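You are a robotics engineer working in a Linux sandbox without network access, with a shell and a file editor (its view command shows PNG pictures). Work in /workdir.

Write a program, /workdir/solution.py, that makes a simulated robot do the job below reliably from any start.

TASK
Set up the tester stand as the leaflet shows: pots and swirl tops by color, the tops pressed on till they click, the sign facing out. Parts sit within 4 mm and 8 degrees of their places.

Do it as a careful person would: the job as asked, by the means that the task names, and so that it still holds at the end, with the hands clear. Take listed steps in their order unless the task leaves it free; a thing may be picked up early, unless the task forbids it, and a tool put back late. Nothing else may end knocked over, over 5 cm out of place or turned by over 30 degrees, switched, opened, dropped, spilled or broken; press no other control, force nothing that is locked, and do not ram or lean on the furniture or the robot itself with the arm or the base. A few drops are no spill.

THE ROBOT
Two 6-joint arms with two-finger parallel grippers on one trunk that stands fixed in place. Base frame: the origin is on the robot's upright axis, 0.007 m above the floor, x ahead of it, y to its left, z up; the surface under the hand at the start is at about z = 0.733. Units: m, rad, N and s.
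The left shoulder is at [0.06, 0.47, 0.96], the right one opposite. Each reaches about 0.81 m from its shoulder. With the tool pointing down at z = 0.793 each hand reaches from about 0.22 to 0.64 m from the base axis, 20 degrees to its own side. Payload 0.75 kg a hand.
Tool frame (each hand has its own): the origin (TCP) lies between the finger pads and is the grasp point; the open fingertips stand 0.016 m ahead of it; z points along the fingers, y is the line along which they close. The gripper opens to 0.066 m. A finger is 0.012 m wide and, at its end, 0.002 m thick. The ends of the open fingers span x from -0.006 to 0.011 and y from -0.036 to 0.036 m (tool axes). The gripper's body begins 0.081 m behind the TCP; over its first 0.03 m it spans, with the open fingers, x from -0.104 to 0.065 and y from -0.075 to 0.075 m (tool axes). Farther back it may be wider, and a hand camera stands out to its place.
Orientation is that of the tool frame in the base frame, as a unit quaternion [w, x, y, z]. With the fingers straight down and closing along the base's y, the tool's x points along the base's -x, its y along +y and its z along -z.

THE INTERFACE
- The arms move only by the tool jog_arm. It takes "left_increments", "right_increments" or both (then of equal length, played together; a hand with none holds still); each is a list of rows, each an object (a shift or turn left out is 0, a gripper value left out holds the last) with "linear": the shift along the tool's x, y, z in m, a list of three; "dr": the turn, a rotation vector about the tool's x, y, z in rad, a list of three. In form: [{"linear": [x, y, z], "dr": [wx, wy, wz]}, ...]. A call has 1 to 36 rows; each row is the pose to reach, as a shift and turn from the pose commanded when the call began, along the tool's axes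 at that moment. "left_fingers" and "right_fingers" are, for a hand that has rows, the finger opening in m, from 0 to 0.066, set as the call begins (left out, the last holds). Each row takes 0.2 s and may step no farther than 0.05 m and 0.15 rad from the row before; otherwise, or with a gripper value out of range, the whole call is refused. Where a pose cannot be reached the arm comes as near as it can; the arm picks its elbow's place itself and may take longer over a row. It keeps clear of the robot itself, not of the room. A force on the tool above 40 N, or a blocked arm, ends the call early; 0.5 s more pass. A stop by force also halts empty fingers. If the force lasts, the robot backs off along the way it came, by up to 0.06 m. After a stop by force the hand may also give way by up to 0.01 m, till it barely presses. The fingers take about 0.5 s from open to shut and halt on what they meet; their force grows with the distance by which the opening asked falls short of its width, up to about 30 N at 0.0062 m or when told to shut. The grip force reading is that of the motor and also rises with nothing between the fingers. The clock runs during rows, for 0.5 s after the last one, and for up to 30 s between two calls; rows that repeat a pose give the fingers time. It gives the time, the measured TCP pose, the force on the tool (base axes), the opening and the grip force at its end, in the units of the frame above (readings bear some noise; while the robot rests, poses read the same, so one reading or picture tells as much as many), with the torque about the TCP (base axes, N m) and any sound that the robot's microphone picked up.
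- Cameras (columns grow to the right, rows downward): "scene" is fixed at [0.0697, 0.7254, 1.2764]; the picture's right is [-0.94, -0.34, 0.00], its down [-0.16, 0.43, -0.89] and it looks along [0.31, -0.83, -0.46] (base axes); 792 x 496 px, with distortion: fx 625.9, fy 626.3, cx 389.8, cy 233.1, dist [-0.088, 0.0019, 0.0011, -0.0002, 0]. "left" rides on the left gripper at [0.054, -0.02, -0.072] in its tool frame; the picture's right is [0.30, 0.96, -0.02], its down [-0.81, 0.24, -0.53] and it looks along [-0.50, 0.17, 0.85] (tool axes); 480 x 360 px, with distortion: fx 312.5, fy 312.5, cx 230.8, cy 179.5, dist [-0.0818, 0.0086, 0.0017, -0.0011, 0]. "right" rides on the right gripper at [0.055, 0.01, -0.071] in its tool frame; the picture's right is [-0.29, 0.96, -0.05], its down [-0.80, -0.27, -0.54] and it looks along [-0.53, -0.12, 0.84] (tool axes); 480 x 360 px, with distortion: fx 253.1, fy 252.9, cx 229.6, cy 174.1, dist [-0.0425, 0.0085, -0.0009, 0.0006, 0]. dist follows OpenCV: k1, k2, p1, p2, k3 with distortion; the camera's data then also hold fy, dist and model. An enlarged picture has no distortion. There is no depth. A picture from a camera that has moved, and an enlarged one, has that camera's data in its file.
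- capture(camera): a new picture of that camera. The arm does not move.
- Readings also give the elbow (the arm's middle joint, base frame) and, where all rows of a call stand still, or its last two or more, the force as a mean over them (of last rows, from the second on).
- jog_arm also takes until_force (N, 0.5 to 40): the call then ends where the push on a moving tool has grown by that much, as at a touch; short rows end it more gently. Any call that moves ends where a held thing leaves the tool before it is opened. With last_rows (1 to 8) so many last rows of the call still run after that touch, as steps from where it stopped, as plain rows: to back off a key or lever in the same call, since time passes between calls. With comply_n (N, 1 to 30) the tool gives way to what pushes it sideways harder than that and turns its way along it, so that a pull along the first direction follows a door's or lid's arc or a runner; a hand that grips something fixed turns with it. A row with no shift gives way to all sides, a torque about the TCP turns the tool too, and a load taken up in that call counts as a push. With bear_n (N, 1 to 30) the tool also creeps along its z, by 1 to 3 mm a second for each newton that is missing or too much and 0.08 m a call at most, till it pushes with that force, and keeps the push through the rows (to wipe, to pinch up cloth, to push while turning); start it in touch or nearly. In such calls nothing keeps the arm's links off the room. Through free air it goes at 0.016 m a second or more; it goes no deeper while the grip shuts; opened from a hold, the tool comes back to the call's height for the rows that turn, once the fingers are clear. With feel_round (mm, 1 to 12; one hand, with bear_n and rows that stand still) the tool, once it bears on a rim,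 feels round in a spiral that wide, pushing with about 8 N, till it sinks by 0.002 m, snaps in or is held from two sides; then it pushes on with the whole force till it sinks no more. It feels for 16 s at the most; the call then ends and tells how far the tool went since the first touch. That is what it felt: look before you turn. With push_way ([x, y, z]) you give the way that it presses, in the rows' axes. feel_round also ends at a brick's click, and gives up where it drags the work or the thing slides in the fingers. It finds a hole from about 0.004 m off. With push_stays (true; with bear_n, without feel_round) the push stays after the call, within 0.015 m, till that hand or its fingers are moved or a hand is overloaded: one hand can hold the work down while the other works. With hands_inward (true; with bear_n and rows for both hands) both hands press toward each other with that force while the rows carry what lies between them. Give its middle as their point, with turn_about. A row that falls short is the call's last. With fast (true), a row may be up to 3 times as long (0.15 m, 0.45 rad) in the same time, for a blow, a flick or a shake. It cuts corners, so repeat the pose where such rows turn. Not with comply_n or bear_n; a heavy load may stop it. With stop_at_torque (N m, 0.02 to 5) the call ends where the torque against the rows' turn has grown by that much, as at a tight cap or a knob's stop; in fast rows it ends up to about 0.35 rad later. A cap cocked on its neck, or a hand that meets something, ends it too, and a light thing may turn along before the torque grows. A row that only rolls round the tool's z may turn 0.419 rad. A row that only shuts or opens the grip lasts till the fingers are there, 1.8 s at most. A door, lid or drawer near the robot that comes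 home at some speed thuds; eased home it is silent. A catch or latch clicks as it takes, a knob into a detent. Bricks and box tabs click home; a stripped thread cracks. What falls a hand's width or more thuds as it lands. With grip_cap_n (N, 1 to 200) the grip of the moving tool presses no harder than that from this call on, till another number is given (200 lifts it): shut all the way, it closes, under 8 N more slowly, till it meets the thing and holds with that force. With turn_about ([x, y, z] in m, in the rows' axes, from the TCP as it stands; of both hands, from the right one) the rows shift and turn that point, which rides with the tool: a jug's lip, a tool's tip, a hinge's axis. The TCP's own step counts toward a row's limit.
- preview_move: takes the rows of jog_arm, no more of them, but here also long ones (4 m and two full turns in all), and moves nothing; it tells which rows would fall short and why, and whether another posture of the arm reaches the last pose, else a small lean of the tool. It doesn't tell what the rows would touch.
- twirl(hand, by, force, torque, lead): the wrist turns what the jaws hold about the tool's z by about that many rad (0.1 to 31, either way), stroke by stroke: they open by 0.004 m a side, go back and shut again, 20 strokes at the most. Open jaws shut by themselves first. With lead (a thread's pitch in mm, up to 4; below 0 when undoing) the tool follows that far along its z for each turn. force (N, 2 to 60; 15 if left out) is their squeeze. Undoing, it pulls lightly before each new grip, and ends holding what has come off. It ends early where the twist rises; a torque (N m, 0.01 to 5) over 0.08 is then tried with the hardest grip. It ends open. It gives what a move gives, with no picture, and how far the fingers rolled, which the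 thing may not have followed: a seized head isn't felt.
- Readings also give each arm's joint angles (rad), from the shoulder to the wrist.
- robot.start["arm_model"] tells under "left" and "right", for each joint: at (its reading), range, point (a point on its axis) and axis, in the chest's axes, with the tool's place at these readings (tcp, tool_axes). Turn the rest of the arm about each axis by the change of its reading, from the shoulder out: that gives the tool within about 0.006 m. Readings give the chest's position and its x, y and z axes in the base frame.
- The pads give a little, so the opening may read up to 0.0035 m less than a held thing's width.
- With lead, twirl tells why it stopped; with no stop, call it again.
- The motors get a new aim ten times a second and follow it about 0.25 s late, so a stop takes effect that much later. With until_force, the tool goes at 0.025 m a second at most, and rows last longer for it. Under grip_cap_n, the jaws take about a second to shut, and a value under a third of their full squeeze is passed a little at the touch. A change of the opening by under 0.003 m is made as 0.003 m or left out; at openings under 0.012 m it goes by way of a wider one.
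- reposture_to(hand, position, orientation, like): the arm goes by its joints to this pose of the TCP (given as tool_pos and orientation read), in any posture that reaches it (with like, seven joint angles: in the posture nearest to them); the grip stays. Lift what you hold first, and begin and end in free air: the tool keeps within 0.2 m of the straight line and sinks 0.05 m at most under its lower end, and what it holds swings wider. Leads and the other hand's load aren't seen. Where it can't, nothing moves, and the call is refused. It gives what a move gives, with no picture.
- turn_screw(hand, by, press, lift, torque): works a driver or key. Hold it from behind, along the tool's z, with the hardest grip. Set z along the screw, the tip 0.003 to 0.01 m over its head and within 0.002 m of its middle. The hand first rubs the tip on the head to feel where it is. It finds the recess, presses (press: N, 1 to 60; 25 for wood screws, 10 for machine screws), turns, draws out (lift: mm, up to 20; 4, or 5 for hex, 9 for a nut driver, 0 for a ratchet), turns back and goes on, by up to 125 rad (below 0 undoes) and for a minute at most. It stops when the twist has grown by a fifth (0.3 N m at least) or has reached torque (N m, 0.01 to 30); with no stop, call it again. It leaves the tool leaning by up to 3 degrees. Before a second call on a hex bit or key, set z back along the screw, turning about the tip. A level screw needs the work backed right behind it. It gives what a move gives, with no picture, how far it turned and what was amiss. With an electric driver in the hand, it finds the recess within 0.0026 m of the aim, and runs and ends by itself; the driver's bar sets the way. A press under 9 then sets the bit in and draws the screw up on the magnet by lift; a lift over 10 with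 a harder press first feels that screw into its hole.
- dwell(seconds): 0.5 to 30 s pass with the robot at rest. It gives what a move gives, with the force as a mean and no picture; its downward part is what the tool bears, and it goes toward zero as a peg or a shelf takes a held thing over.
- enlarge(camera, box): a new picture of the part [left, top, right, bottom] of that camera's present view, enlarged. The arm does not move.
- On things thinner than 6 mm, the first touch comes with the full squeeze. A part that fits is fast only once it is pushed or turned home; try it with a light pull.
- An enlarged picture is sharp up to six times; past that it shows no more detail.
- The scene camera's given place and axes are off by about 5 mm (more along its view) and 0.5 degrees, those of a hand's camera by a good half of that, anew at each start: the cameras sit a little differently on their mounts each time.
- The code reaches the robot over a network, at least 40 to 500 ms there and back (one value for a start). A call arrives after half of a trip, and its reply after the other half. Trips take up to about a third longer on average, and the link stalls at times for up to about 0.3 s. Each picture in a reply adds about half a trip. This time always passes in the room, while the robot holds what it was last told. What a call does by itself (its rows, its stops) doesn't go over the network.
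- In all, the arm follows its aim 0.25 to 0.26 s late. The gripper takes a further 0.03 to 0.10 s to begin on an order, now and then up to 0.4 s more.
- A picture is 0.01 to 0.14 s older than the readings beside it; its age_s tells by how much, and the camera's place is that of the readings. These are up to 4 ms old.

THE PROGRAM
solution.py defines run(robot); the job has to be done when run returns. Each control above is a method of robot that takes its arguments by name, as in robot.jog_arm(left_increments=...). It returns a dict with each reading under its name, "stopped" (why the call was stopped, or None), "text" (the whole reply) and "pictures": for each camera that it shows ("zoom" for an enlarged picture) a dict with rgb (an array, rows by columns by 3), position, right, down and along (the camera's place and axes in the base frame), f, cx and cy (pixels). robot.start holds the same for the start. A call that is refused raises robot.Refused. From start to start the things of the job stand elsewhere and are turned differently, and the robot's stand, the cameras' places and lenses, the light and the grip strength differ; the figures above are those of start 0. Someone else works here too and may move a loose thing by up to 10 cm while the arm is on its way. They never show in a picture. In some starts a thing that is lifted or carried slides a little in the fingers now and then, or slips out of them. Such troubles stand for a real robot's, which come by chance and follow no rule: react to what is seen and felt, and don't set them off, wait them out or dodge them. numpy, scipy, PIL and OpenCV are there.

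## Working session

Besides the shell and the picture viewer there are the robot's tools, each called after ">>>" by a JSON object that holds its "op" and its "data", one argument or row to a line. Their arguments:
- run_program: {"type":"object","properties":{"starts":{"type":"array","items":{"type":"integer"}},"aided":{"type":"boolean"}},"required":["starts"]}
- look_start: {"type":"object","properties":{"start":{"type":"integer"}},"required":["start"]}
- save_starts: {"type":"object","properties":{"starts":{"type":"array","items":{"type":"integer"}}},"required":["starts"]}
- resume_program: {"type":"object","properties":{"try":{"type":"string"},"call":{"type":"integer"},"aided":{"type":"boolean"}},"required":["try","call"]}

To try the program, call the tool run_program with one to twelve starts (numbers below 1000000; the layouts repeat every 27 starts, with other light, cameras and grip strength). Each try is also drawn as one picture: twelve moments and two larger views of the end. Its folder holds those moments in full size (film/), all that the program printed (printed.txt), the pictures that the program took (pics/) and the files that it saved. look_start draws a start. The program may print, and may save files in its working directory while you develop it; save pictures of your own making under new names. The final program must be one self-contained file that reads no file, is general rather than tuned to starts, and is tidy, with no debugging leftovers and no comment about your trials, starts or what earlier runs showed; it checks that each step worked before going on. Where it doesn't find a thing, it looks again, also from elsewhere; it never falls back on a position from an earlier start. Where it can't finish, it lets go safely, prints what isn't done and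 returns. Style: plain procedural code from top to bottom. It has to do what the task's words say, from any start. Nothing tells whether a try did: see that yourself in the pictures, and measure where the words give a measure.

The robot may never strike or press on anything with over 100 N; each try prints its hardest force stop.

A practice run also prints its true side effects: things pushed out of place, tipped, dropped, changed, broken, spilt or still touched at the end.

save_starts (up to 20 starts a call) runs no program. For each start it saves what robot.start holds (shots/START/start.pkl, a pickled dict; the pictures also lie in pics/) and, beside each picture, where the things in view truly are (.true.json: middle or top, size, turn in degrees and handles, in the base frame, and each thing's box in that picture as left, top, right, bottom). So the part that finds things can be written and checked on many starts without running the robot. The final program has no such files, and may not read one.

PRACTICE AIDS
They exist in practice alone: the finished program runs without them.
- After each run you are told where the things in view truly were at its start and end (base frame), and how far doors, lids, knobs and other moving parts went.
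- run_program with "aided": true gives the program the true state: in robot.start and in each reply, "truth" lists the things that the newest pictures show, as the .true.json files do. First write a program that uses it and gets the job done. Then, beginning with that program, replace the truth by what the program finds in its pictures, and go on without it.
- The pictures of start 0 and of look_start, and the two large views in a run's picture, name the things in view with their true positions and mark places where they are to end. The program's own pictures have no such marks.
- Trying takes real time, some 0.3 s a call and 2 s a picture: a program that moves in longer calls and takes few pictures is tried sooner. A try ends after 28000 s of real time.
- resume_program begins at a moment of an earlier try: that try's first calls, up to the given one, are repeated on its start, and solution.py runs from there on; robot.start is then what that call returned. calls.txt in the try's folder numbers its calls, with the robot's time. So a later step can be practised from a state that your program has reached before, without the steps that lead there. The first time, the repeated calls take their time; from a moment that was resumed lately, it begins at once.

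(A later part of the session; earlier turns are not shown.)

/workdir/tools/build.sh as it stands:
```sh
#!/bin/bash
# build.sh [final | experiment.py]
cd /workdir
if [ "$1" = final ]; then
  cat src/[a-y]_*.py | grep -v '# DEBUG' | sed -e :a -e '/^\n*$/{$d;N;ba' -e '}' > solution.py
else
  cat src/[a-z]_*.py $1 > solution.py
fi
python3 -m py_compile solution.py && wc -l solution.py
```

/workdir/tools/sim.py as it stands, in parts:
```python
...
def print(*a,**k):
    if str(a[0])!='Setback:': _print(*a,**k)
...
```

```bash
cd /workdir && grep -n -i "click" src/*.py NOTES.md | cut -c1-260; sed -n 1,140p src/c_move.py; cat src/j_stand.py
```

```text
src/c_move.py:19:        if any(sound in str(reply.get("heard")) for sound in ("snap", "click")) and "stand" in things:
src/c_move.py:20:            world["clicked"].update(name for name in TOPS if norm(seat(name)[0] - tool(hand)[0]) < 0.04)
src/d_filter.py:71:                 lost={}, searches=[], clicked=set(), pulls=0, drags=0)
src/h_parts.py:203:    """Pushes straight down, harder and harder, till the top clicks or the fingers slide down it."""
src/h_parts.py:207:        if name in world["clicked"] or norm(arm["force"]) > most or here[2] < p[2] - give:
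src/h_parts.py:269:    if name not in world["clicked"]:
src/h_parts.py:270:        raise Setback(f"the {name} did not click")
src/k_run.py:23:    return is_seated(name) and (name not in TOPS or name in world["clicked"])
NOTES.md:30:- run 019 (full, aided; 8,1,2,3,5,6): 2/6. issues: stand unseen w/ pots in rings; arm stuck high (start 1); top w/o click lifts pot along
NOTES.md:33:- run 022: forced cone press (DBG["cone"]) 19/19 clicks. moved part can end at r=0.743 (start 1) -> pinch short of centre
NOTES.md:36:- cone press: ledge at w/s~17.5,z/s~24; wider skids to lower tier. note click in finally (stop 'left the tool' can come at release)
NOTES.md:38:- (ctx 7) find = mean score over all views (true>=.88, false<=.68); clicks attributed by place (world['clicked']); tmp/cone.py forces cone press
# ---------------------------------------------------------------- motion

def play(hand, path, fingers=None):
    """Commands a list of true joint angles, one a row."""
    arm = arms[hand]
    low, high = arm["limits"] + [[0.002, 0.002, 0.25, 0.002, 0.002, 0.002], [-0.002] * 6]
    for first in range(0, len(path), 36):
        rows = np.clip(path[first:first + 36] - value(hand + " joints"), low, high)
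        p0, R0, _, _ = forward(hand, arm["command"])
        order = {hand + "_increments": [
            {"linear": (R0.T @ (p - R @ PINCH - p0) + PINCH).tolist(), "dr": rotvec(R0.T @ R).tolist()}
            for p, R, _, _ in (forward(hand, q) for q in rows)]}
        if fingers is not None:
            order[hand + "_fingers"] = float(fingers)
        reply = world["robot"].jog_arm(**order)
        for each in HANDS:
            read_arm(reply, each)
        arm["command"] = rows[-1]
        if any(sound in str(reply.get("heard")) for sound in ("snap", "click")) and "stand" in things:
            world["clicked"].update(name for name in TOPS if norm(seat(name)[0] - tool(hand)[0]) < 0.04)
        log_play(hand, reply)  # DEBUG
        if reply["stopped"] or "out of reach" in reply["text"]:
            arm.update(command=arm["reading"], in_step=False)
            raise Setback(f"the {hand} arm was stopped: {reply['stopped'] or 'out of reach'}")


def fall_in_step(hand):
    """Rows count from the last command, which a stop shifts; this sets it anew. The hand must be in free air."""
    arm = arms[hand]
    q = np.clip(arm["reading"], *(arm["limits"] + [[0.02], [-0.02]]))
    p, R, _, _ = forward(hand, q)
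    reply = world["robot"].reposture_to(
        hand=hand, position=(p - R @ PINCH).tolist(), orientation=np.roll(Rotation.from_matrix(R).as_quat(), 1).tolist(),
        like=np.insert((q - arm["zero"]) * arm["signs"], 2, 0).tolist())
    read_arm(reply, hand)
    arm.update(command=q, in_step=True)
    log_play(hand, reply)  # DEBUG


def commanded(hand):
    return arms[hand]["command"] + value(hand + " joints")


def usual_lag(hand, q):
    """How far the command must lead each joint against friction, as its angle falls (row 0) and grows (row 1)."""
    reach = norm((forward(hand, q)[2][4] - arms[hand]["shoulder"])[:2])
    return np.array([[-4, -70 * reach, -14, -3, -7, -5], [4, -15 * reach, -1, 3, 2, 5]]) / 1000


def lead(lag, way):
    return lag.mean(axis=0) + np.clip(way, -1, 1) * (lag[1] - lag[0]) / 2


def line(hand, q0, q1, step):
    """Joint angles from q0 to q1 with the pinch point on a straight line."""
    p0, p1 = forward(hand, q0)[0], forward(hand, q1)[0]
    fine = []
    for share in np.linspace(0, 1, 3 + int(np.abs(q1 - q0).max() / 0.08)):
        q = q0 + share * (q1 - q0)
        R = forward(hand, q)[1]
        for _ in range(2):
            p, now, _, _ = forward(hand, q)
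            q = q + joint_step(hand, q, p0 + share * (p1 - p0) - p, rotvec(R @ now.T))
        fine.append(q)
    places, axes = zip(*(forward(hand, q)[:2] for q in fine))
    turns = [norm(rotvec(a.T @ b)) for a, b in zip(axes, axes[1:])]
    rows = np.r_[0, np.cumsum(np.max([norm(np.diff(places, axis=0)) / step, np.array(turns) / 0.1,
                                      np.abs(np.diff(fine, axis=0)).max(axis=1) / 0.16], axis=0))]
    marks = np.linspace(0, rows[-1], int(rows[-1] + 1.99))[1:]
    return list(np.array([np.interp(marks, rows, column) for column in np.array(fine).T]).T)


def route(hand, poses, step):
    path = [joints(hand)]
    for p, R in poses:
        path += line(hand, path[-1], inverse(hand, p, R), step)
    return path


def steps(hand, path, size):
    """The path from the last command on, with rows put in so that none turns the tool or a joint too far."""
    rows = [commanded(hand)]
    for q in path:
        (p0, R0, _, _), (p1, R1, _, _) = forward(hand, rows[-1]), forward(hand, q)
        length = max(norm(rotvec(R0.T @ R1)), np.abs(q - rows[-1]).max() * 0.7, norm(p1 - p0) * 3)
        rows += list(np.linspace(rows[-1], q, int(length / size) + 2)[1:])
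    return rows[1:]


def follow(hand, path, fingers=None, slowly=False):
    path = [q + lead(usual_lag(hand, q), (q - last) / 0.003) for last, q in zip(path, path[1:] or path)]
    play(hand, steps(hand, path + path[-1:] * 2, 0.04 if slowly else 0.135), fingers)
    arms[hand]["lag"] = usual_lag(hand, joints(hand))


def move(hand, p, R, step=0.012):
    follow(hand, route(hand, [(p, R)], step))


def rise(hand, height):
    p, R = tool(hand)
    move(hand, p + height * UP, R)


def servo(hand, p, R, across=MM, height=1.5 * MM, tries=12, sink=12 * MM, marks=np.zeros((1, 3))):
    """Steps toward the pose till the marks, which ride on the tool, are in place, and sinks only while they are
    roughly in line. What a step falls short by is learnt for the next."""
    lag = arms[hand]["lag"]
    for count in range(tries + 1):
        q, (here, axes) = joints(hand), tool(hand)
        errors = p - here + marks @ (R - axes).T
        error, aside = errors.mean(axis=0), norm(errors[:, :2]).max()
        there = aside < across and abs(error[2]) < height
        if there or count == tries or norm(arms[hand]["force"]) > 22:
            log(f"servo {'ok' if there else 'FAILED'} {count} {np.round(error * 1000, 1)} turn {np.round(np.degrees(rotvec(R @ axes.T)), 1)} F {arms[hand]['force']}")  # DEBUG
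            return there
        error[2] = max(error[2], -sink, min(0, error[2] + 2 * (aside - across - MM)))
        step = joint_step(hand, q, error, rotvec(R @ axes.T), 0.02, marks.mean(axis=0))
        way = np.clip(step / 0.002, -1, 1)
        play(hand, steps(hand, [q + step + lead(lag, way)], 0.025))
        lag += np.clip(step - (joints(hand) - q), -0.012, 0.012) * (0.35 + 0.2 * np.array([-way, way]))


def bear(hand, q, force):
    """Leans on what the hand touches at the joint angles q with this force, through the joints' springs."""
    torque = jacobian(hand, q)[:3].T @ force
    play(hand, steps(hand, [q + torque / STIFFNESS + lead(usual_lag(hand, q), torque)], 0.02))


def grip(hand, opening):
    q = joints(hand)
    play(hand, steps(hand, [q + lead(usual_lag(hand, q), 0)] * 4, 0.05), opening)


# ---------------------------------------------------------------- the stand

ASTRIDE = 0.028  # the opening that passes the slot's walls


def remoteness(name, stand=None):
    return min(norm((seat(name, stand)[0] - arm["shoulder"])[:2]) for arm in arms.values())


def plan_drag():
    """The hand, the place on the slot's walls, the tool's axes and the pull that bring the rings nearest,
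    while the stand keeps clear of other things and close to where it was."""
    (foot, axes), (home, home_axes) = pose("stand"), world["home"]
    others, options = obstacles("stand", *filter(is_seated, PARTS)), []
    R = axes @ leaning(*grid([0, np.pi], np.radians([-50, -35, -18, 0, 18, 35, 50])).T)
    for hand, along in itertools.product(HANDS, (-50, -25, 0, 25, 50)):
        place = scaled([along, SLOT_Y, SLOT_TOP - 8])
        costs, lever = trouble(hand, foot + axes @ place, R, ASTRIDE, obstacles(), 0.005), axes @ place * [1, 1, 0]
        for way, length in grid(np.arange(16) * np.pi / 8, [0.015, 0.025, 0.035, 0.043]):
            pull = length * about(2, way)[:, 0]
            turn = rot(np.cross(lever, pull) / (lever @ lever + scaled(100) ** 2))  # it trails behind the fingers
            there = foot + lever + pull - turn @ lever, turn @ axes
            room = (np.abs((others - there[0]) @ there[1])[:, :2] - scaled([150, 55])).max(axis=1).min(initial=1)
            near = norm([there[0], foot + pull] - home).max() < 0.045 and norm(rotvec(home_axes.T @ there[1])) < 0.35
            if near and room > 0.015 and costs.min() < 10 and not arms[hand]["holds"]:
                worst = max(FAR - 0.02, *(remoteness(name, there) for name in POTS))
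                options.append((worst + 0.1 * length + 0.002 * costs.min(), hand, place, R[costs.argmin()], pull))
    if not options:
        raise Setback("the stand is out of reach and can't be drawn nearer")
    log("plan drag", min(options, key=lambda option: option[0]))  # DEBUG
    return min(options, key=lambda option: option[0])[1:]


def drag_stand():
    if norm(pose("stand")[0] - world["home"][0]) > 0.05:
        world["home"] = pose("stand")
    hand, place, R, pull = plan_drag()
    planned = pose("stand")[0] + pose("stand")[1] @ place
    park(OTHER[hand])
    travel(hand, planned + 0.04 * UP, R, ASTRIDE)
    look(snap(hand), "stand")
    p = pose("stand")[0] + pose("stand")[1] @ place
    if norm(p - planned) > 0.008:
        raise Setback("the stand has been moved")
    servo(hand, p + 0.018 * UP, R, 2 * MM, 5 * MM, tries=5)
    servo(hand, p, R, 2 * MM)
    grip(hand, 0)
    if arms[hand]["opening"] < 0.006:
        raise Setback("the fingers missed the stand")
    for share in np.linspace(0, 1, int(norm(pull) / 0.008) + 2)[1:]:
        servo(hand, p + share * pull, R, 3 * MM, 3 * MM, tries=3)
    lose("stand")
    let_go(hand, ASTRIDE)
    step_back(hand)
```

```bash
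cd /workdir; ls runs/039_start145/pics | grep png | tr '\n' ' '
```

```text
000_left.png 000_right.png 000_scene.png 007_left.png 010_left.png 012_left.png 015_left.png 017_left.png 020_left.png 024_right.png 026_right.png 029_right.png 031_right.png 034_right.png 036_right.png 041_left.png 045_left.png 051_left.png 054_left.png 062_left.png 066_right.png 071_right.png 078_right.png 081_right.png 095_right.png 099_left.png 102_left.png 109_left.png 112_left.png 122_left.png 124_left.png 127_left.png 133_left.png 135_left.png 144_left.png 148_right.png 151_right.png 157_right.png 159_right.png 168_right.png 170_right.png 173_right.png 179_right.png 181_right.png 190_right.png 192_right.png 195_right.png 202_right.png 204_right.png 219_right.png 221_right.png 235_right.png 239_left.png 242_left.png 247_left.png 249_left.png 260_left.png 262_left.png 265_left.png 276_left.png 278_left.png 292_left.png 295_right.png 307_right.png 309_right.png 312_right.png 318_right.png 320_right.png 330_right.png 332_right.png 347_right.png 349_right.png 352_right.png 358_right.png 360_right.png 372_right.png 376_left.png 386_left.png 389_right.png 392_right.png 408_left.png 411_left.png 415_left.png 416_right.png 429_right.png 
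```

```bash
cd /workdir && grep capture runs/039_start145/calls.txt | awk '{print $1}' > tmp/c.txt; ls runs/039_start145/pics | grep png | tail -n +4 | paste - tmp/c.txt | tail -42 | tr '\n\t' ' :' ; cat tools/mont.py; cd runs/039_start145/pics; python3 ../../../tools/mont.py /workdir/tmp/m.png 6 256 192 $(ls | grep png | tail -n 42 | head -36)
```

```text
181_right.png:153 190_right.png:161 192_right.png:163 195_right.png:166 202_right.png:172 204_right.png:174 219_right.png:188 221_right.png:190 235_right.png:203 239_left.png:206 242_left.png:209 247_left.png:214 249_left.png:216 260_left.png:226 262_left.png:228 265_left.png:231 276_left.png:241 278_left.png:243 292_left.png:256 295_right.png:259 307_right.png:270 309_right.png:272 312_right.png:275 318_right.png:280 320_right.png:282 330_right.png:292 332_right.png:294 347_right.png:308 349_right.png:310 352_right.png:313 358_right.png:318 360_right.png:320 372_right.png:332 376_left.png:335 386_left.png:345 389_right.png:348 392_right.png:350 408_left.png:366 411_left.png:368 415_left.png:372 416_right.png:373 429_right.png:385 import sys,cv2,numpy as np
def mont(ims,cols,w=None,h=None,labels=None):
    w=w or max(i.shape[1] for i in ims); h=h or max(i.shape[0] for i in ims)
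    rows=(len(ims)+cols-1)//cols
    M=np.zeros((rows*h,cols*w,3),np.uint8)
    for k,i in enumerate(ims):
        s=min(w/i.shape[1],h/i.shape[0])
        if s!=1: i=cv2.resize(i,(int(i.shape[1]*s),int(i.shape[0]*s)),interpolation=cv2.INTER_AREA if s<1 else cv2.INTER_CUBIC)
        i=i.copy()
        if labels: cv2.putText(i,labels[k],(3,14),0,0.45,(255,0,255),1)
        M[k//cols*h:k//cols*h+i.shape[0],k%cols*w:k%cols*w+i.shape[1]]=i
    return M
if __name__=='__main__':
    out=sys.argv[1]; cols=int(sys.argv[2]); w=int(sys.argv[3]); h=int(sys.argv[4])
    fs=sys.argv[5:]
    cv2.imwrite(out,mont([cv2.imread(f) for f in fs],cols,w,h,['/'.join(f.replace('/pics','').split('/')[-2:])[:-4] for f in fs]))
```

View /workdir/tmp/m.png

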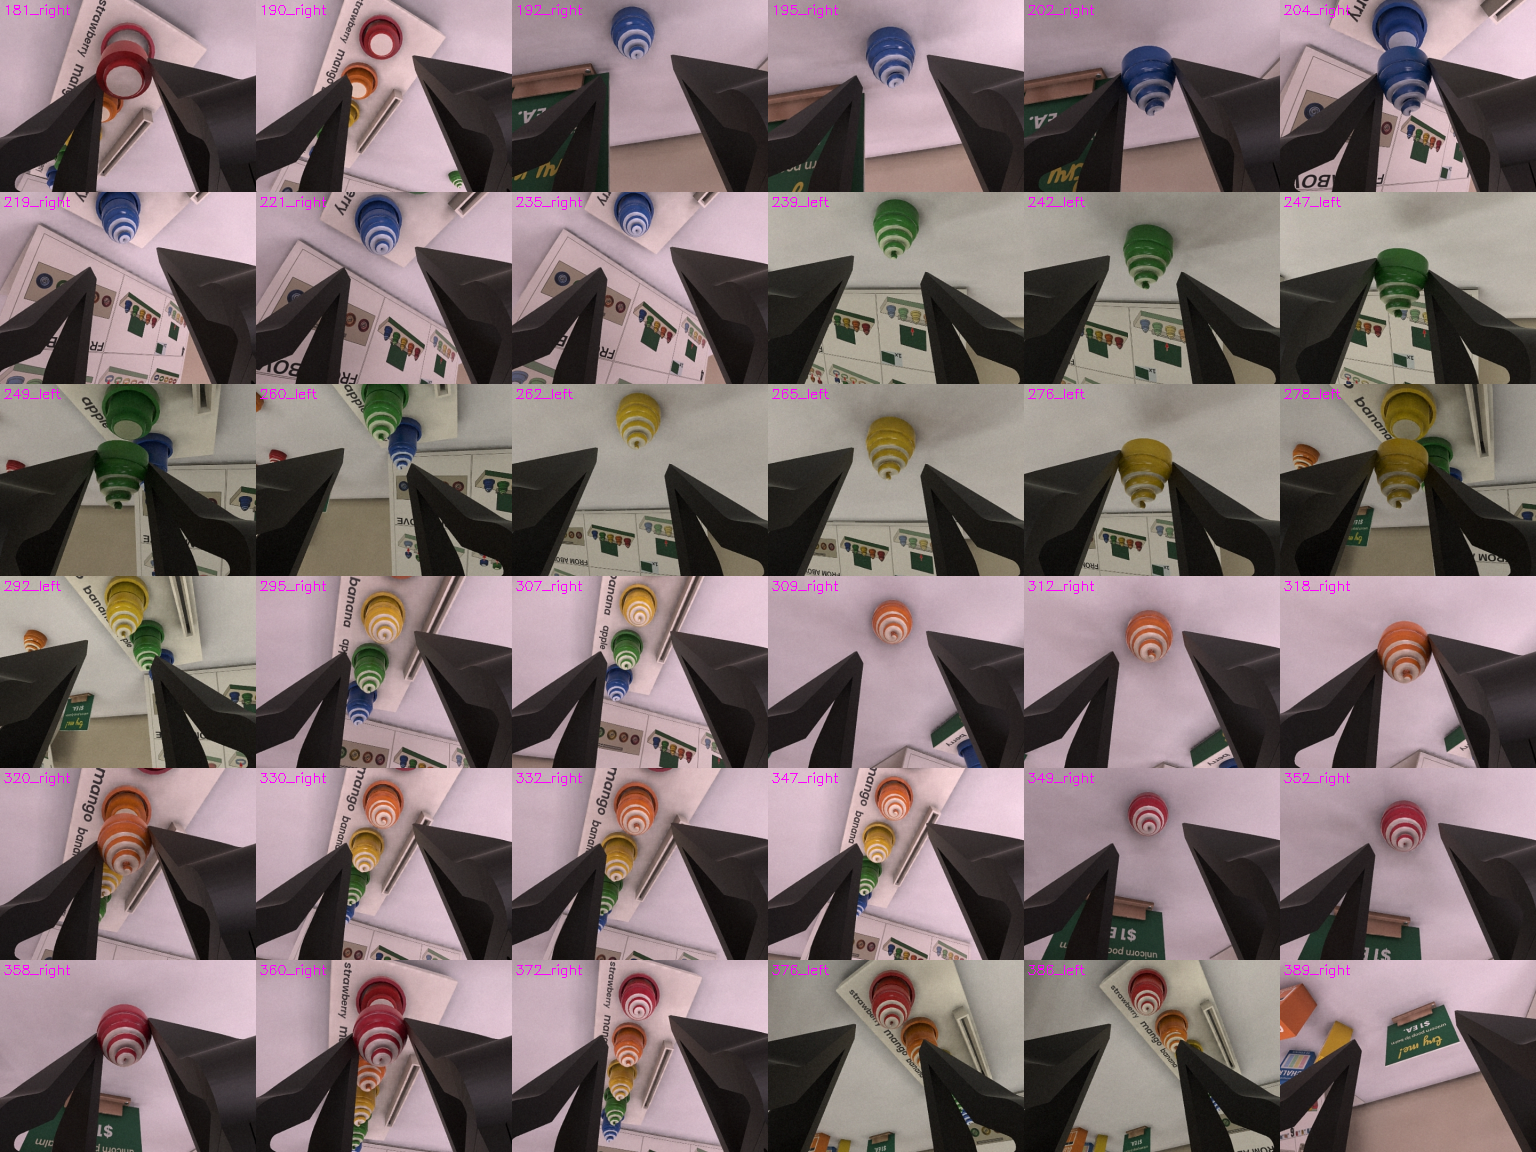

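```bash
cd /workdir && sed -n 216,227p runs/039_start145/calls.txt; cat > solution.py <<'E'
def run(robot):
    s = robot.start
    print({k: s.get(k) for k in ("t", "heard", "stopped", "left_tool_pos", "left_wrist_force", "left_opening")})
    for cam in ("left", "scene"):
        r = robot.capture(camera=cam)
        print(cam, [{k: v for k, v in t.items() if k not in ("box", "size")} for t in r["truth"] if "green" in t["name"] or "blue swirl" in t["name"]])
E
```

```text
216 370.5 s capture
217 372.1 s jog_arm
218 373.1 s jog_arm
219 374.0 s jog_arm
220 376.0 s jog_arm
221 377.1 s jog_arm
222 378.3 s jog_arm
223 380.8 s jog_arm
224 382.3 s jog_arm
225 384.7 s jog_arm
226 384.9 s capture
227 389.7 s jog_arm
```

>>> {"op": "resume_program", "data": {
  "try": "039_start145",
  "call": 222,
  "aided": true
}}

```text
start 145: the program ran to its end; ended at 379 s after 2 calls; force stops 0; side effects: try top is still touched; picture: runs/040_start145/film.png
truly, at the start (base frame, m): tester stand middle [0.423, -0.075, 0.764], turned -16.0 degrees; red tester pot middle [0.362, -0.38, 0.754], turned 120.0 degrees; orange tester pot middle [0.487, -0.363, 0.754], turned -73.0 degrees; yellow tester pot middle [0.438, 0.224, 0.754], turned -92.0 degrees; green tester pot middle [0.552, 0.066, 0.754], turned -60.0 degrees; blue tester pot middle [0.56, 0.142, 0.754], turned -107.0 degrees; tester sign middle [0.597, -0.451, 0.8], turned -102.0 degrees; red swirl top middle [0.472, -0.421, 0.76], turned -66.0 degrees; orange swirl top middle [0.389, -0.267, 0.76], turned 110.0 degrees; yellow swirl top middle [0.529, 0.24, 0.76], turned -1.0 degrees; green swirl top middle [0.613, 0.201, 0.76], turned 41.0 degrees; blue swirl top middle [0.574,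 -0.355, 0.76], turned -83.0 degrees
truly, at the end (base frame, m): tester stand middle [0.423, -0.075, 0.764], turned -16.0 degrees; red tester pot middle [0.31, -0.05, 0.78], turned 133.0 degrees; orange tester pot middle [0.366, -0.067, 0.78], turned -65.0 degrees; yellow tester pot middle [0.421, -0.083, 0.78], turned -41.0 degrees; green tester pot middle [0.476, -0.097, 0.78], turned -105.0 degrees; blue tester pot middle [0.531, -0.113, 0.78], turned -151.0 degrees; tester sign middle [0.597, -0.451, 0.8], turned -102.0 degrees; red swirl top middle [0.472, -0.421, 0.76], turned -66.0 degrees; orange swirl top middle [0.389, -0.267, 0.76], turned 110.0 degrees; yellow swirl top middle [0.529, 0.24, 0.76], turned -1.0 degrees; green swirl top middle [0.475, -0.097, 0.806], turned 44.0 degrees; blue swirl top middle [0.531, -0.113, 0.805], turned -42.0 degrees; leaflet middle [0.769, -0.035, 0.877], turned -114.0 degrees; shelf divider middle [0.303, -0.604, 0.773], turned -107.0 degrees; glue stick pack middle [0.445, -0.597, 0.786], turned -113.0 degrees; shelf divider middle [0.332, -0.645, 0.773], turned -102.0 degrees
{'t': 378.3, 'heard': None, 'stopped': None, 'left_tool_pos': [0.4783, -0.0837, 0.8033], 'left_wrist_force': [0.9, -1.3, 17.1], 'left_opening': 0.0324}
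left [{'name': 'green tester pot', 'centre': [0.476, -0.097, 0.78], 'yaw': -105.0, 'tilt': 0, 'foot_top_z': [0.767, 0.792]}, {'name': 'green swirl top', 'centre': [0.475, -0.097, 0.806], 'yaw': 44.0, 'tilt': 0, 'foot_top_z': [0.788, 0.824]}, {'name': 'blue swirl top', 'centre': [0.531, -0.113, 0.805], 'yaw': -42.0, 'tilt': 0, 'foot_top_z': [0.788, 0.823]}]
scene [{'name': 'green tester pot', 'centre': [0.476, -0.097, 0.78], 'yaw': -105.0, 'tilt': 0, 'foot_top_z': [0.767, 0.792]}, {'name': 'green swirl top', 'centre': [0.475, -0.097, 0.806], 'yaw': 44.0, 'tilt': 0, 'foot_top_z': [0.788, 0.824]}, {'name': 'blue swirl top', 'centre': [0.531, -0.113, 0.805], 'yaw': -42.0, 'tilt': 0, 'foot_top_z': [0.788, 0.823]}]
```

```bash
cd /workdir; cat solution.py
```

```text
def run(robot):
    s = robot.start
    print({k: s.get(k) for k in ("t", "heard", "stopped", "left_tool_pos", "left_wrist_force", "left_opening")})
    for cam in ("left", "scene"):
        r = robot.capture(camera=cam)
        print(cam, [{k: v for k, v in t.items() if k not in ("box", "size")} for t in r["truth"] if "green" in t["name"] or "blue swirl" in t["name"]])
```

>>> {"op": "resume_program", "data": {
  "try": "039_start145",
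  "call": 223,
  "aided": true
}}

```text
start 145: the program ran to its end; ended at 382 s after 2 calls; force stops 0; side effects: try top is still touched; picture: runs/041_start145/film.png
truly, at the start (base frame, m): tester stand middle [0.423, -0.075, 0.764], turned -16.0 degrees; red tester pot middle [0.362, -0.38, 0.754], turned 120.0 degrees; orange tester pot middle [0.487, -0.363, 0.754], turned -73.0 degrees; yellow tester pot middle [0.438, 0.224, 0.754], turned -92.0 degrees; green tester pot middle [0.552, 0.066, 0.754], turned -60.0 degrees; blue tester pot middle [0.56, 0.142, 0.754], turned -107.0 degrees; tester sign middle [0.597, -0.451, 0.8], turned -102.0 degrees; red swirl top middle [0.472, -0.421, 0.76], turned -66.0 degrees; orange swirl top middle [0.389, -0.267, 0.76], turned 110.0 degrees; yellow swirl top middle [0.529, 0.24, 0.76], turned -1.0 degrees; green swirl top middle [0.613, 0.201, 0.76], turned 41.0 degrees; blue swirl top middle [0.574, -0.355, 0.76], turned -83.0 degrees
truly, at the end (base frame, m): tester stand middle [0.423, -0.075, 0.764], turned -16.0 degrees; red tester pot middle [0.31, -0.05, 0.78], turned 133.0 degrees; orange tester pot middle [0.366, -0.067, 0.78], turned -65.0 degrees; yellow tester pot middle [0.421, -0.083, 0.78], turned -41.0 degrees; green tester pot middle [0.476, -0.097, 0.78], turned -105.0 degrees; blue tester pot middle [0.531, -0.113, 0.78], turned -151.0 degrees; tester sign middle [0.597, -0.451, 0.8], turned -102.0 degrees; red swirl top middle [0.472, -0.421, 0.76], turned -66.0 degrees; orange swirl top middle [0.389, -0.267, 0.76], turned 110.0 degrees; yellow swirl top middle [0.529, 0.24, 0.76], turned -1.0 degrees; green swirl top middle [0.476, -0.097, 0.807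], turned 44.0 degrees; blue swirl top middle [0.531, -0.113, 0.805], turned -42.0 degrees; leaflet middle [0.769, -0.035, 0.877], turned -114.0 degrees; shelf divider middle [0.303, -0.604, 0.773], turned -107.0 degrees; glue stick pack middle [0.445, -0.597, 0.786], turned -113.0 degrees; shelf divider middle [0.332, -0.645, 0.773], turned -102.0 degrees
{'t': 380.8, 'heard': None, 'stopped': None, 'left_tool_pos': [0.4782, -0.0846, 0.8036], 'left_wrist_force': [0.1, 0.6, 2.6], 'left_opening': 0.0324}
left [{'name': 'green tester pot', 'centre': [0.476, -0.097, 0.78], 'yaw': -105.0, 'tilt': 0, 'foot_top_z': [0.768, 0.792]}, {'name': 'green swirl top', 'centre': [0.476, -0.097, 0.807], 'yaw': 44.0, 'tilt': 0, 'foot_top_z': [0.789, 0.824]}, {'name': 'blue swirl top', 'centre': [0.531, -0.113, 0.805], 'yaw': -42.0, 'tilt': 0, 'foot_top_z': [0.788, 0.823]}]
scene [{'name': 'green tester pot', 'centre': [0.476, -0.097, 0.78], 'yaw': -105.0, 'tilt': 0, 'foot_top_z': [0.768, 0.792]}, {'name': 'green swirl top', 'centre': [0.476, -0.097, 0.807], 'yaw': 44.0, 'tilt': 0, 'foot_top_z': [0.789, 0.824]}, {'name': 'blue swirl top', 'centre': [0.531, -0.113, 0.805], 'yaw': -42.0, 'tilt': 0, 'foot_top_z': [0.788, 0.823]}]
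```

```bash
cd /workdir && ls runs/041_start145; head -5 runs/041_start145/calls.txt; grep -h -o "'heard': [^}]*" runs/*/out.txt | sed -E 's/[0-9.]+/N/g' | sort | uniq -c | sort -rn | head -20; for d in runs/03[2467]_*; do echo -n "$(basename $d):$(grep -c -E "heard.*(snap|click)" $d/out.txt) "; done
```

```text
calls.txt
film
film.png
pics
printed.txt
solution.py
1 3.4 s jog_arm
2 4.4 s reposture_to
3 7.2 s jog_arm
4 8.1 s reposture_to
5 10.7 s jog_arm
    290 'heard': 'snap'
      3 'heard': 'thud'
      1 'heard': 'thud', 'stopped in row N (right hand)': 'the held thing left the tool; the commanded pose is now the measured one'
032_start54:5 032_start56:5 032_start57:5 032_start60:5 032_start63:5 032_start64:5 032_start66:5 032_start67:5 034_start117:5 034_start83:5 034_start86:5 034_start88:5 034_start89:5 034_start90:5 036_start14:5 037_start14:5 037_start41:5 037_start44:5 037_start48:5 037_start52:5 037_start91:5 
```

>>> {"op": "resume_program", "data": {
  "try": "039_start145",
  "call": 221,
  "aided": true
}}

```text
start 145: the program ran to its end; ended at 378 s after 2 calls; force stops 0; side effects: try top is still touched; picture: runs/042_start145/film.png
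truly, at the start (base frame, m): tester stand middle [0.423, -0.075, 0.764], turned -16.0 degrees; red tester pot middle [0.362, -0.38, 0.754], turned 120.0 degrees; orange tester pot middle [0.487, -0.363, 0.754], turned -73.0 degrees; yellow tester pot middle [0.438, 0.224, 0.754], turned -92.0 degrees; green tester pot middle [0.552, 0.066, 0.754], turned -60.0 degrees; blue tester pot middle [0.56, 0.142, 0.754], turned -107.0 degrees; tester sign middle [0.597, -0.451, 0.8], turned -102.0 degrees; red swirl top middle [0.472, -0.421, 0.76], turned -66.0 degrees; orange swirl top middle [0.389, -0.267, 0.76], turned 110.0 degrees; yellow swirl top middle [0.529, 0.24, 0.76], turned -1.0 degrees; green swirl top middle [0.613, 0.201, 0.76], turned 41.0 degrees; blue swirl top middle [0.574, -0.355, 0.76], turned -83.0 degrees
truly, at the end (base frame, m): tester stand middle [0.423, -0.075, 0.764], turned -16.0 degrees; red tester pot middle [0.31, -0.05, 0.78], turned 133.0 degrees; orange tester pot middle [0.366, -0.067, 0.78], turned -65.0 degrees; yellow tester pot middle [0.421, -0.083, 0.78], turned -41.0 degrees; green tester pot middle [0.476, -0.097, 0.78], turned -105.0 degrees; blue tester pot middle [0.531, -0.113, 0.78], turned -151.0 degrees; tester sign middle [0.597, -0.451, 0.8], turned -102.0 degrees; red swirl top middle [0.472, -0.421, 0.76], turned -66.0 degrees; orange swirl top middle [0.389, -0.267, 0.76], turned 110.0 degrees; yellow swirl top middle [0.529, 0.24, 0.76], turned -1.0 degrees; green swirl top middle [0.475, -0.097, 0.806], turned 44.0 degrees; blue swirl top middle [0.531, -0.113, 0.805], turned -42.0 degrees; leaflet middle [0.769, -0.035, 0.877], turned -114.0 degrees; shelf divider middle [0.303, -0.604, 0.773], turned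 -107.0 degrees; glue stick pack middle [0.445, -0.597, 0.786], turned -113.0 degrees; shelf divider middle [0.332, -0.645, 0.773], turned -102.0 degrees
{'t': 377.1, 'heard': None, 'stopped': None, 'left_tool_pos': [0.478, -0.0841, 0.8038], 'left_wrist_force': [1.0, -2.3, 14.8], 'left_opening': 0.0324}
left [{'name': 'green tester pot', 'centre': [0.476, -0.097, 0.78], 'yaw': -105.0, 'tilt': 0, 'foot_top_z': [0.767, 0.792]}, {'name': 'green swirl top', 'centre': [0.475, -0.097, 0.806], 'yaw': 44.0, 'tilt': 0, 'foot_top_z': [0.788, 0.824]}, {'name': 'blue swirl top', 'centre': [0.531, -0.113, 0.805], 'yaw': -42.0, 'tilt': 0, 'foot_top_z': [0.788, 0.823]}]
scene [{'name': 'green tester pot', 'centre': [0.476, -0.097, 0.78], 'yaw': -105.0, 'tilt': 0, 'foot_top_z': [0.767, 0.792]}, {'name': 'green swirl top', 'centre': [0.475, -0.097, 0.806], 'yaw': 44.0, 'tilt': 0, 'foot_top_z': [0.788, 0.824]}, {'name': 'blue swirl top', 'centre': [0.531, -0.113, 0.805], 'yaw': -42.0, 'tilt': 0, 'foot_top_z': [0.788, 0.823]}]
```

```bash
cd /workdir && tools/build.sh
```

```text
1769 solution.py
```

>>> {"op": "run_program", "data": {
  "starts": [145],
  "aided": true
}}

```text
start 145: the program ran to its end; ended at 659 s after 392 calls; force stops 0; side effects: none; picture: runs/043_start145/film.png
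truly, at the start (base frame, m): tester stand middle [0.423, -0.075, 0.764], turned -16.0 degrees; red tester pot middle [0.362, -0.38, 0.754], turned 120.0 degrees; orange tester pot middle [0.487, -0.363, 0.754], turned -73.0 degrees; yellow tester pot middle [0.438, 0.224, 0.754], turned -92.0 degrees; green tester pot middle [0.552, 0.066, 0.754], turned -60.0 degrees; blue tester pot middle [0.56, 0.142, 0.754], turned -107.0 degrees; tester sign middle [0.597, -0.451, 0.8], turned -102.0 degrees; red swirl top middle [0.472, -0.421, 0.76], turned -66.0 degrees; orange swirl top middle [0.389, -0.267, 0.76], turned 110.0 degrees; yellow swirl top middle [0.529, 0.24, 0.76], turned -1.0 degrees; green swirl top middle [0.613, 0.201, 0.76], turned 41.0 degrees; blue swirl top middle [0.574, -0.355, 0.76], turned -83.0 degrees
truly, at the end (base frame, m): tester stand middle [0.423, -0.075, 0.764], turned -16.0 degrees; red tester pot middle [0.31, -0.05, 0.78], turned 133.0 degrees; orange tester pot middle [0.366, -0.066, 0.78], turned -66.0 degrees; yellow tester pot middle [0.42, -0.082, 0.78], turned 140.0 degrees; blue tester pot middle [0.531, -0.113, 0.78], turned -153.0 degrees; tester sign middle [0.434, -0.036, 0.82], turned -16.0 degrees; red swirl top middle [0.31, -0.05, 0.805], turned -74.0 degrees; orange swirl top middle [0.366, -0.066, 0.805], turned 97.0 degrees; yellow swirl top middle [0.42, -0.082, 0.805], turned -3.0 degrees; green swirl top middle [0.476, -0.097, 0.805], turned -15.0 degrees; blue swirl top middle [0.531, -0.113, 0.805], turned -39.0 degrees; shelf divider middle [0.303, -0.604, 0.773], turned -107.0 degrees; glue stick pack middle [0.445, -0.597, 0.786], turned -113.0 degrees; shelf divider middle [0.332, -0.645, 0.773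], turned -102.0 degrees; shelf divider middle [0.323, -0.687, 0.773], turned -102.0 degrees; crayon box middle [0.539, -0.6, 0.789], turned -75.0 degrees
The tester stand is set up.
```

```bash
cd /workdir && d=$(ls -d runs/*_start145 | tail -1); echo $d; grep -E "EVENT|press|plan .* top" $d/out.txt | cut -c1-150; diff <(cut -d' ' -f1,4 $d/calls.txt) <(cut -d' ' -f1,4 runs/039_start145/calls.txt) | head -4
```

```text
runs/043_start145
[291 #163] plan blue top ('right', np.float64(0.3490658503988659)) 1 [ 0.534 -0.118  0.789] [0.175 0.121] 4.295594056795655
[328 #189] press 9 [-1.7 -0.1 -0.3] [ 4.   4.2 11.8] 0.0324 20
[329 #190] press 12 [-0.6  0.1 -0.5] [ 0.6 -0.7 15.8] 0.0324 20
[344 #201] press 9 [-1.1 -0.3 -0. ] [1.6 0.7 9.9] 0.0175 10
[346 #202] press 12 [-1.1 -0.4 -1.2] [ 0.6  1.5 15.4] 0.018 10
[347 #203] EVENT right {'heard': 'snap'}
[347 #203] press 15 [-0.4 -0.5 -2.4] [ 2.5  2.1 17.4] 0.0182 10
[353 #207] plan green top ('left', np.float64(0.6283185307179586)) 1 [ 0.48  -0.101  0.789] [0.917 1.327] 6.243824627665272
[384 #225] press 9 [-1.5  0.8 -0.1] [ 4.4 -5.8 10. ] 0.0324 35
[385 #226] press 12 [-1.2  0.7 -0.3] [ 3.1 -3.9 14.4] 0.0324 35
[408 #238] press 9 [-1.3 -0.6 -0.2] [ 0.9  2.5 13.2] 0.0163 10
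[410 #239] press 12 [-1.  -0.1 -0.5] [ 1.7 -0.9 16.6] 0.0163 10
[411 #240] EVENT right {'heard': 'snap'}
[411 #240] press 15 [-1.  -0.4 -1.3] [ 0.2 -1.  17.6] 0.0163 10
[416 #244] plan yellow top ('left', np.float64(0.4886921905584123)) 1 [ 0.425 -0.085  0.789] [0.735 0.451] 5.186118711465943
[452 #266] press 9 [-1.8  0.6  0.2] [ 0.5 -1.4 10.6] 0.0326 28
[453 #267] press 12 [-1.9  0.4 -0. ] [ 2.3 -0.1 14.6] 0.0326 28
[454 #268] press 15 [-1.9  0.8  0.1] [ 2.5 -8.  16.5] 0.0326 28
[479 #281] press 9 [-0.5  0.2  0.1] [ 0.5 -0.1 10.8] 0.017 0
[480 #282] press 12 [ 0.   0.3 -0.3] [-0.8  0.7 14.9] 0.017 0
[481 #283] EVENT right {'heard': 'snap'}
[481 #283] press 15 [ 0.1  0.4 -1.9] [ 3.9  2.6 18.2] 0.0175 0
[487 #287] plan orange top ('right', np.float64(0.0)) 1 [ 0.369 -0.069  0.789] [0.   0.03] 4.030063249133988
[512 #305] press 9 [-0.1 -0.5 -0.3] [ 1.2  1.3 10.5] 0.0322 -1
[513 #306] press 12 [ 0.6 -0.3 -0.3] [-1.5  0.7 14.9] 0.0322 -1
[514 #307] press 15 [ 0.7  0.  -0.6] [ 0.6 -2.6 18.1] 0.0322 -1
[530 #319] press 9 [-0.4 -0.2 -0.7] [ 1.2  2.4 11. ] 0.0178 0
[531 #320] press 12 [ 0.5  0.3 -2. ] [ 0.9 -0.1 16.4] 0.0182 0
[532 #321] press 15 [ 0.6  0.4 -2.2] [-1.4 -2.6 19.5] 0.0182 0
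[534 #322] press 18 [ 0.7 -0.2 -3.1] [ 0.9  2.3 20.3] 0.0187 0
[535 #323] EVENT right {'heard': 'snap'}
[535 #323] press 21 [ 0.4 -0.2 -4.5] [-2.1 -1.7 23.6] 0.0192 0
[541 #327] plan red top ('right', np.float64(0.0)) 1 [ 0.315 -0.053  0.789] [0.007 0.068] 4.075151834767389
[568 #344] press 9 [ 0.2 -0.2 -0.7] [ 0.8  3.4 12.3] 0.0324 -1
[569 #345] EVENT right {'heard': 'snap'}
[569 #345] press 12 [ 0.6  0.4 -1.9] [ 0.1 -3.1 16.2] 0.0324 -1
40c40
< 40 jog_arm
---
> 40 capture
```

```bash
cd /workdir && cat > tmp/probe.py <<'E'
def run(robot):
    s = robot.start
    print({k: s.get(k) for k in ("t", "heard", "stopped", "left_tool_pos", "left_wrist_force", "left_opening", "right_tool_pos", "right_wrist_force")})
    r = robot.capture(camera="scene")
    print([(t["name"], t["centre"], t["foot_top_z"]) for t in r["truth"] if "green" in t["name"]])
E
cp tmp/probe.py solution.py
```

```text
(no output)
```

>>> {"op": "resume_program", "data": {
  "try": "039_start145",
  "call": 220,
  "aided": true
}}

```text
start 145: the program ran to its end; ended at 376 s after 1 calls; force stops 0; side effects: try top is still touched; picture: runs/044_start145/film.png
truly, at the start (base frame, m): tester stand middle [0.423, -0.075, 0.764], turned -16.0 degrees; red tester pot middle [0.362, -0.38, 0.754], turned 120.0 degrees; orange tester pot middle [0.487, -0.363, 0.754], turned -73.0 degrees; yellow tester pot middle [0.438, 0.224, 0.754], turned -92.0 degrees; green tester pot middle [0.552, 0.066, 0.754], turned -60.0 degrees; blue tester pot middle [0.56, 0.142, 0.754], turned -107.0 degrees; tester sign middle [0.597, -0.451, 0.8], turned -102.0 degrees; red swirl top middle [0.472, -0.421, 0.76], turned -66.0 degrees; orange swirl top middle [0.389, -0.267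, 0.76], turned 110.0 degrees; yellow swirl top middle [0.529, 0.24, 0.76], turned -1.0 degrees; green swirl top middle [0.613, 0.201, 0.76], turned 41.0 degrees; blue swirl top middle [0.574, -0.355, 0.76], turned -83.0 degrees
truly, at the end (base frame, m): tester stand middle [0.423, -0.075, 0.764], turned -16.0 degrees; red tester pot middle [0.31, -0.05, 0.78], turned 133.0 degrees; orange tester pot middle [0.366, -0.067, 0.78], turned -65.0 degrees; yellow tester pot middle [0.421, -0.083, 0.78], turned -41.0 degrees; green tester pot middle [0.476, -0.097, 0.78], turned -105.0 degrees; blue tester pot middle [0.531, -0.113, 0.78], turned -151.0 degrees; tester sign middle [0.597, -0.451, 0.8], turned -102.0 degrees; red swirl top middle [0.472, -0.421, 0.76], turned -66.0 degrees; orange swirl top middle [0.389, -0.267, 0.76], turned 110.0 degrees; yellow swirl top middle [0.529, 0.24, 0.76], turned -1.0 degrees; green swirl top middle [0.475, -0.097, 0.806], turned 44.0 degrees; blue swirl top middle [0.531, -0.113, 0.805], turned -42.0 degrees; leaflet middle [0.769, -0.035, 0.877], turned -114.0 degrees; shelf divider middle [0.303, -0.604, 0.773], turned -107.0 degrees; glue stick pack middle [0.445, -0.597, 0.786], turned -113.0 degrees; shelf divider middle [0.332, -0.645, 0.773], turned -102.0 degrees
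{'t': 376.0, 'heard': None, 'stopped': None, 'left_tool_pos': [0.4778, -0.0842, 0.8038], 'left_wrist_force': [4.1, -4.2, 12.6], 'left_opening': 0.0324, 'right_tool_pos': [0.3135, -0.4381, 1.0168], 'right_wrist_force': [1.8, 0.3, 1.2]}
[('green tester pot', [0.476, -0.097, 0.78], [0.768, 0.792]), ('green swirl top', [0.475, -0.097, 0.806], [0.789, 0.824])]
```

>>> {"op": "resume_program", "data": {
  "try": "039_start145",
  "call": 224,
  "aided": true
}}

```text
start 145: the program ran to its end; ended at 383 s after 1 calls; force stops 0; side effects: the hand isn't clear of try top; picture: runs/045_start145/film.png
truly, at the start (base frame, m): tester stand middle [0.423, -0.075, 0.764], turned -16.0 degrees; red tester pot middle [0.362, -0.38, 0.754], turned 120.0 degrees; orange tester pot middle [0.487, -0.363, 0.754], turned -73.0 degrees; yellow tester pot middle [0.438, 0.224, 0.754], turned -92.0 degrees; green tester pot middle [0.552, 0.066, 0.754], turned -60.0 degrees; blue tester pot middle [0.56, 0.142, 0.754], turned -107.0 degrees; tester sign middle [0.597, -0.451, 0.8], turned -102.0 degrees; red swirl top middle [0.472, -0.421, 0.76], turned -66.0 degrees; orange swirl top middle [0.389, -0.267, 0.76], turned 110.0 degrees; yellow swirl top middle [0.529, 0.24, 0.76], turned -1.0 degrees; green swirl top middle [0.613, 0.201, 0.76], turned 41.0 degrees; blue swirl top middle [0.574, -0.355, 0.76], turned -83.0 degrees
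truly, at the end (base frame, m): tester stand middle [0.423, -0.075, 0.764], turned -16.0 degrees; red tester pot middle [0.31, -0.05, 0.78], turned 133.0 degrees; orange tester pot middle [0.366, -0.067, 0.78], turned -65.0 degrees; yellow tester pot middle [0.421, -0.083, 0.78], turned -41.0 degrees; green tester pot middle [0.476, -0.097, 0.78], turned -105.0 degrees; blue tester pot middle [0.531, -0.113, 0.78], turned -151.0 degrees; tester sign middle [0.597, -0.451, 0.8], turned -102.0 degrees; red swirl top middle [0.472, -0.421, 0.76], turned -66.0 degrees; orange swirl top middle [0.389, -0.267, 0.76], turned 110.0 degrees; yellow swirl top middle [0.529, 0.24, 0.76], turned -1.0 degrees; green swirl top middle [0.476, -0.097, 0.807], turned 44.0 degrees; blue swirl top middle [0.531, -0.113, 0.805], turned -42.0 degrees; leaflet middle [0.769, -0.035, 0.877], turned -114.0 degrees; shelf divider middle [0.303, -0.604, 0.773], turned -107.0 degrees; glue stick pack middle [0.445, -0.597, 0.786], turned -113.0 degrees; shelf divider middle [0.332, -0.645, 0.773], turned -102.0 degrees
{'t': 382.3, 'heard': 'snap', 'stopped': None, 'left_tool_pos': [0.4778, -0.0845, 0.8018], 'left_wrist_force': [0.8, -0.3, 0.1], 'left_opening': 0.0434, 'right_tool_pos': [0.3137, -0.4384, 1.0169], 'right_wrist_force': [2.9, 0.7, 0.7]}
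[('green tester pot', [0.476, -0.097, 0.78], [0.768, 0.792]), ('green swirl top', [0.476, -0.097, 0.807], [0.789, 0.825])]
```

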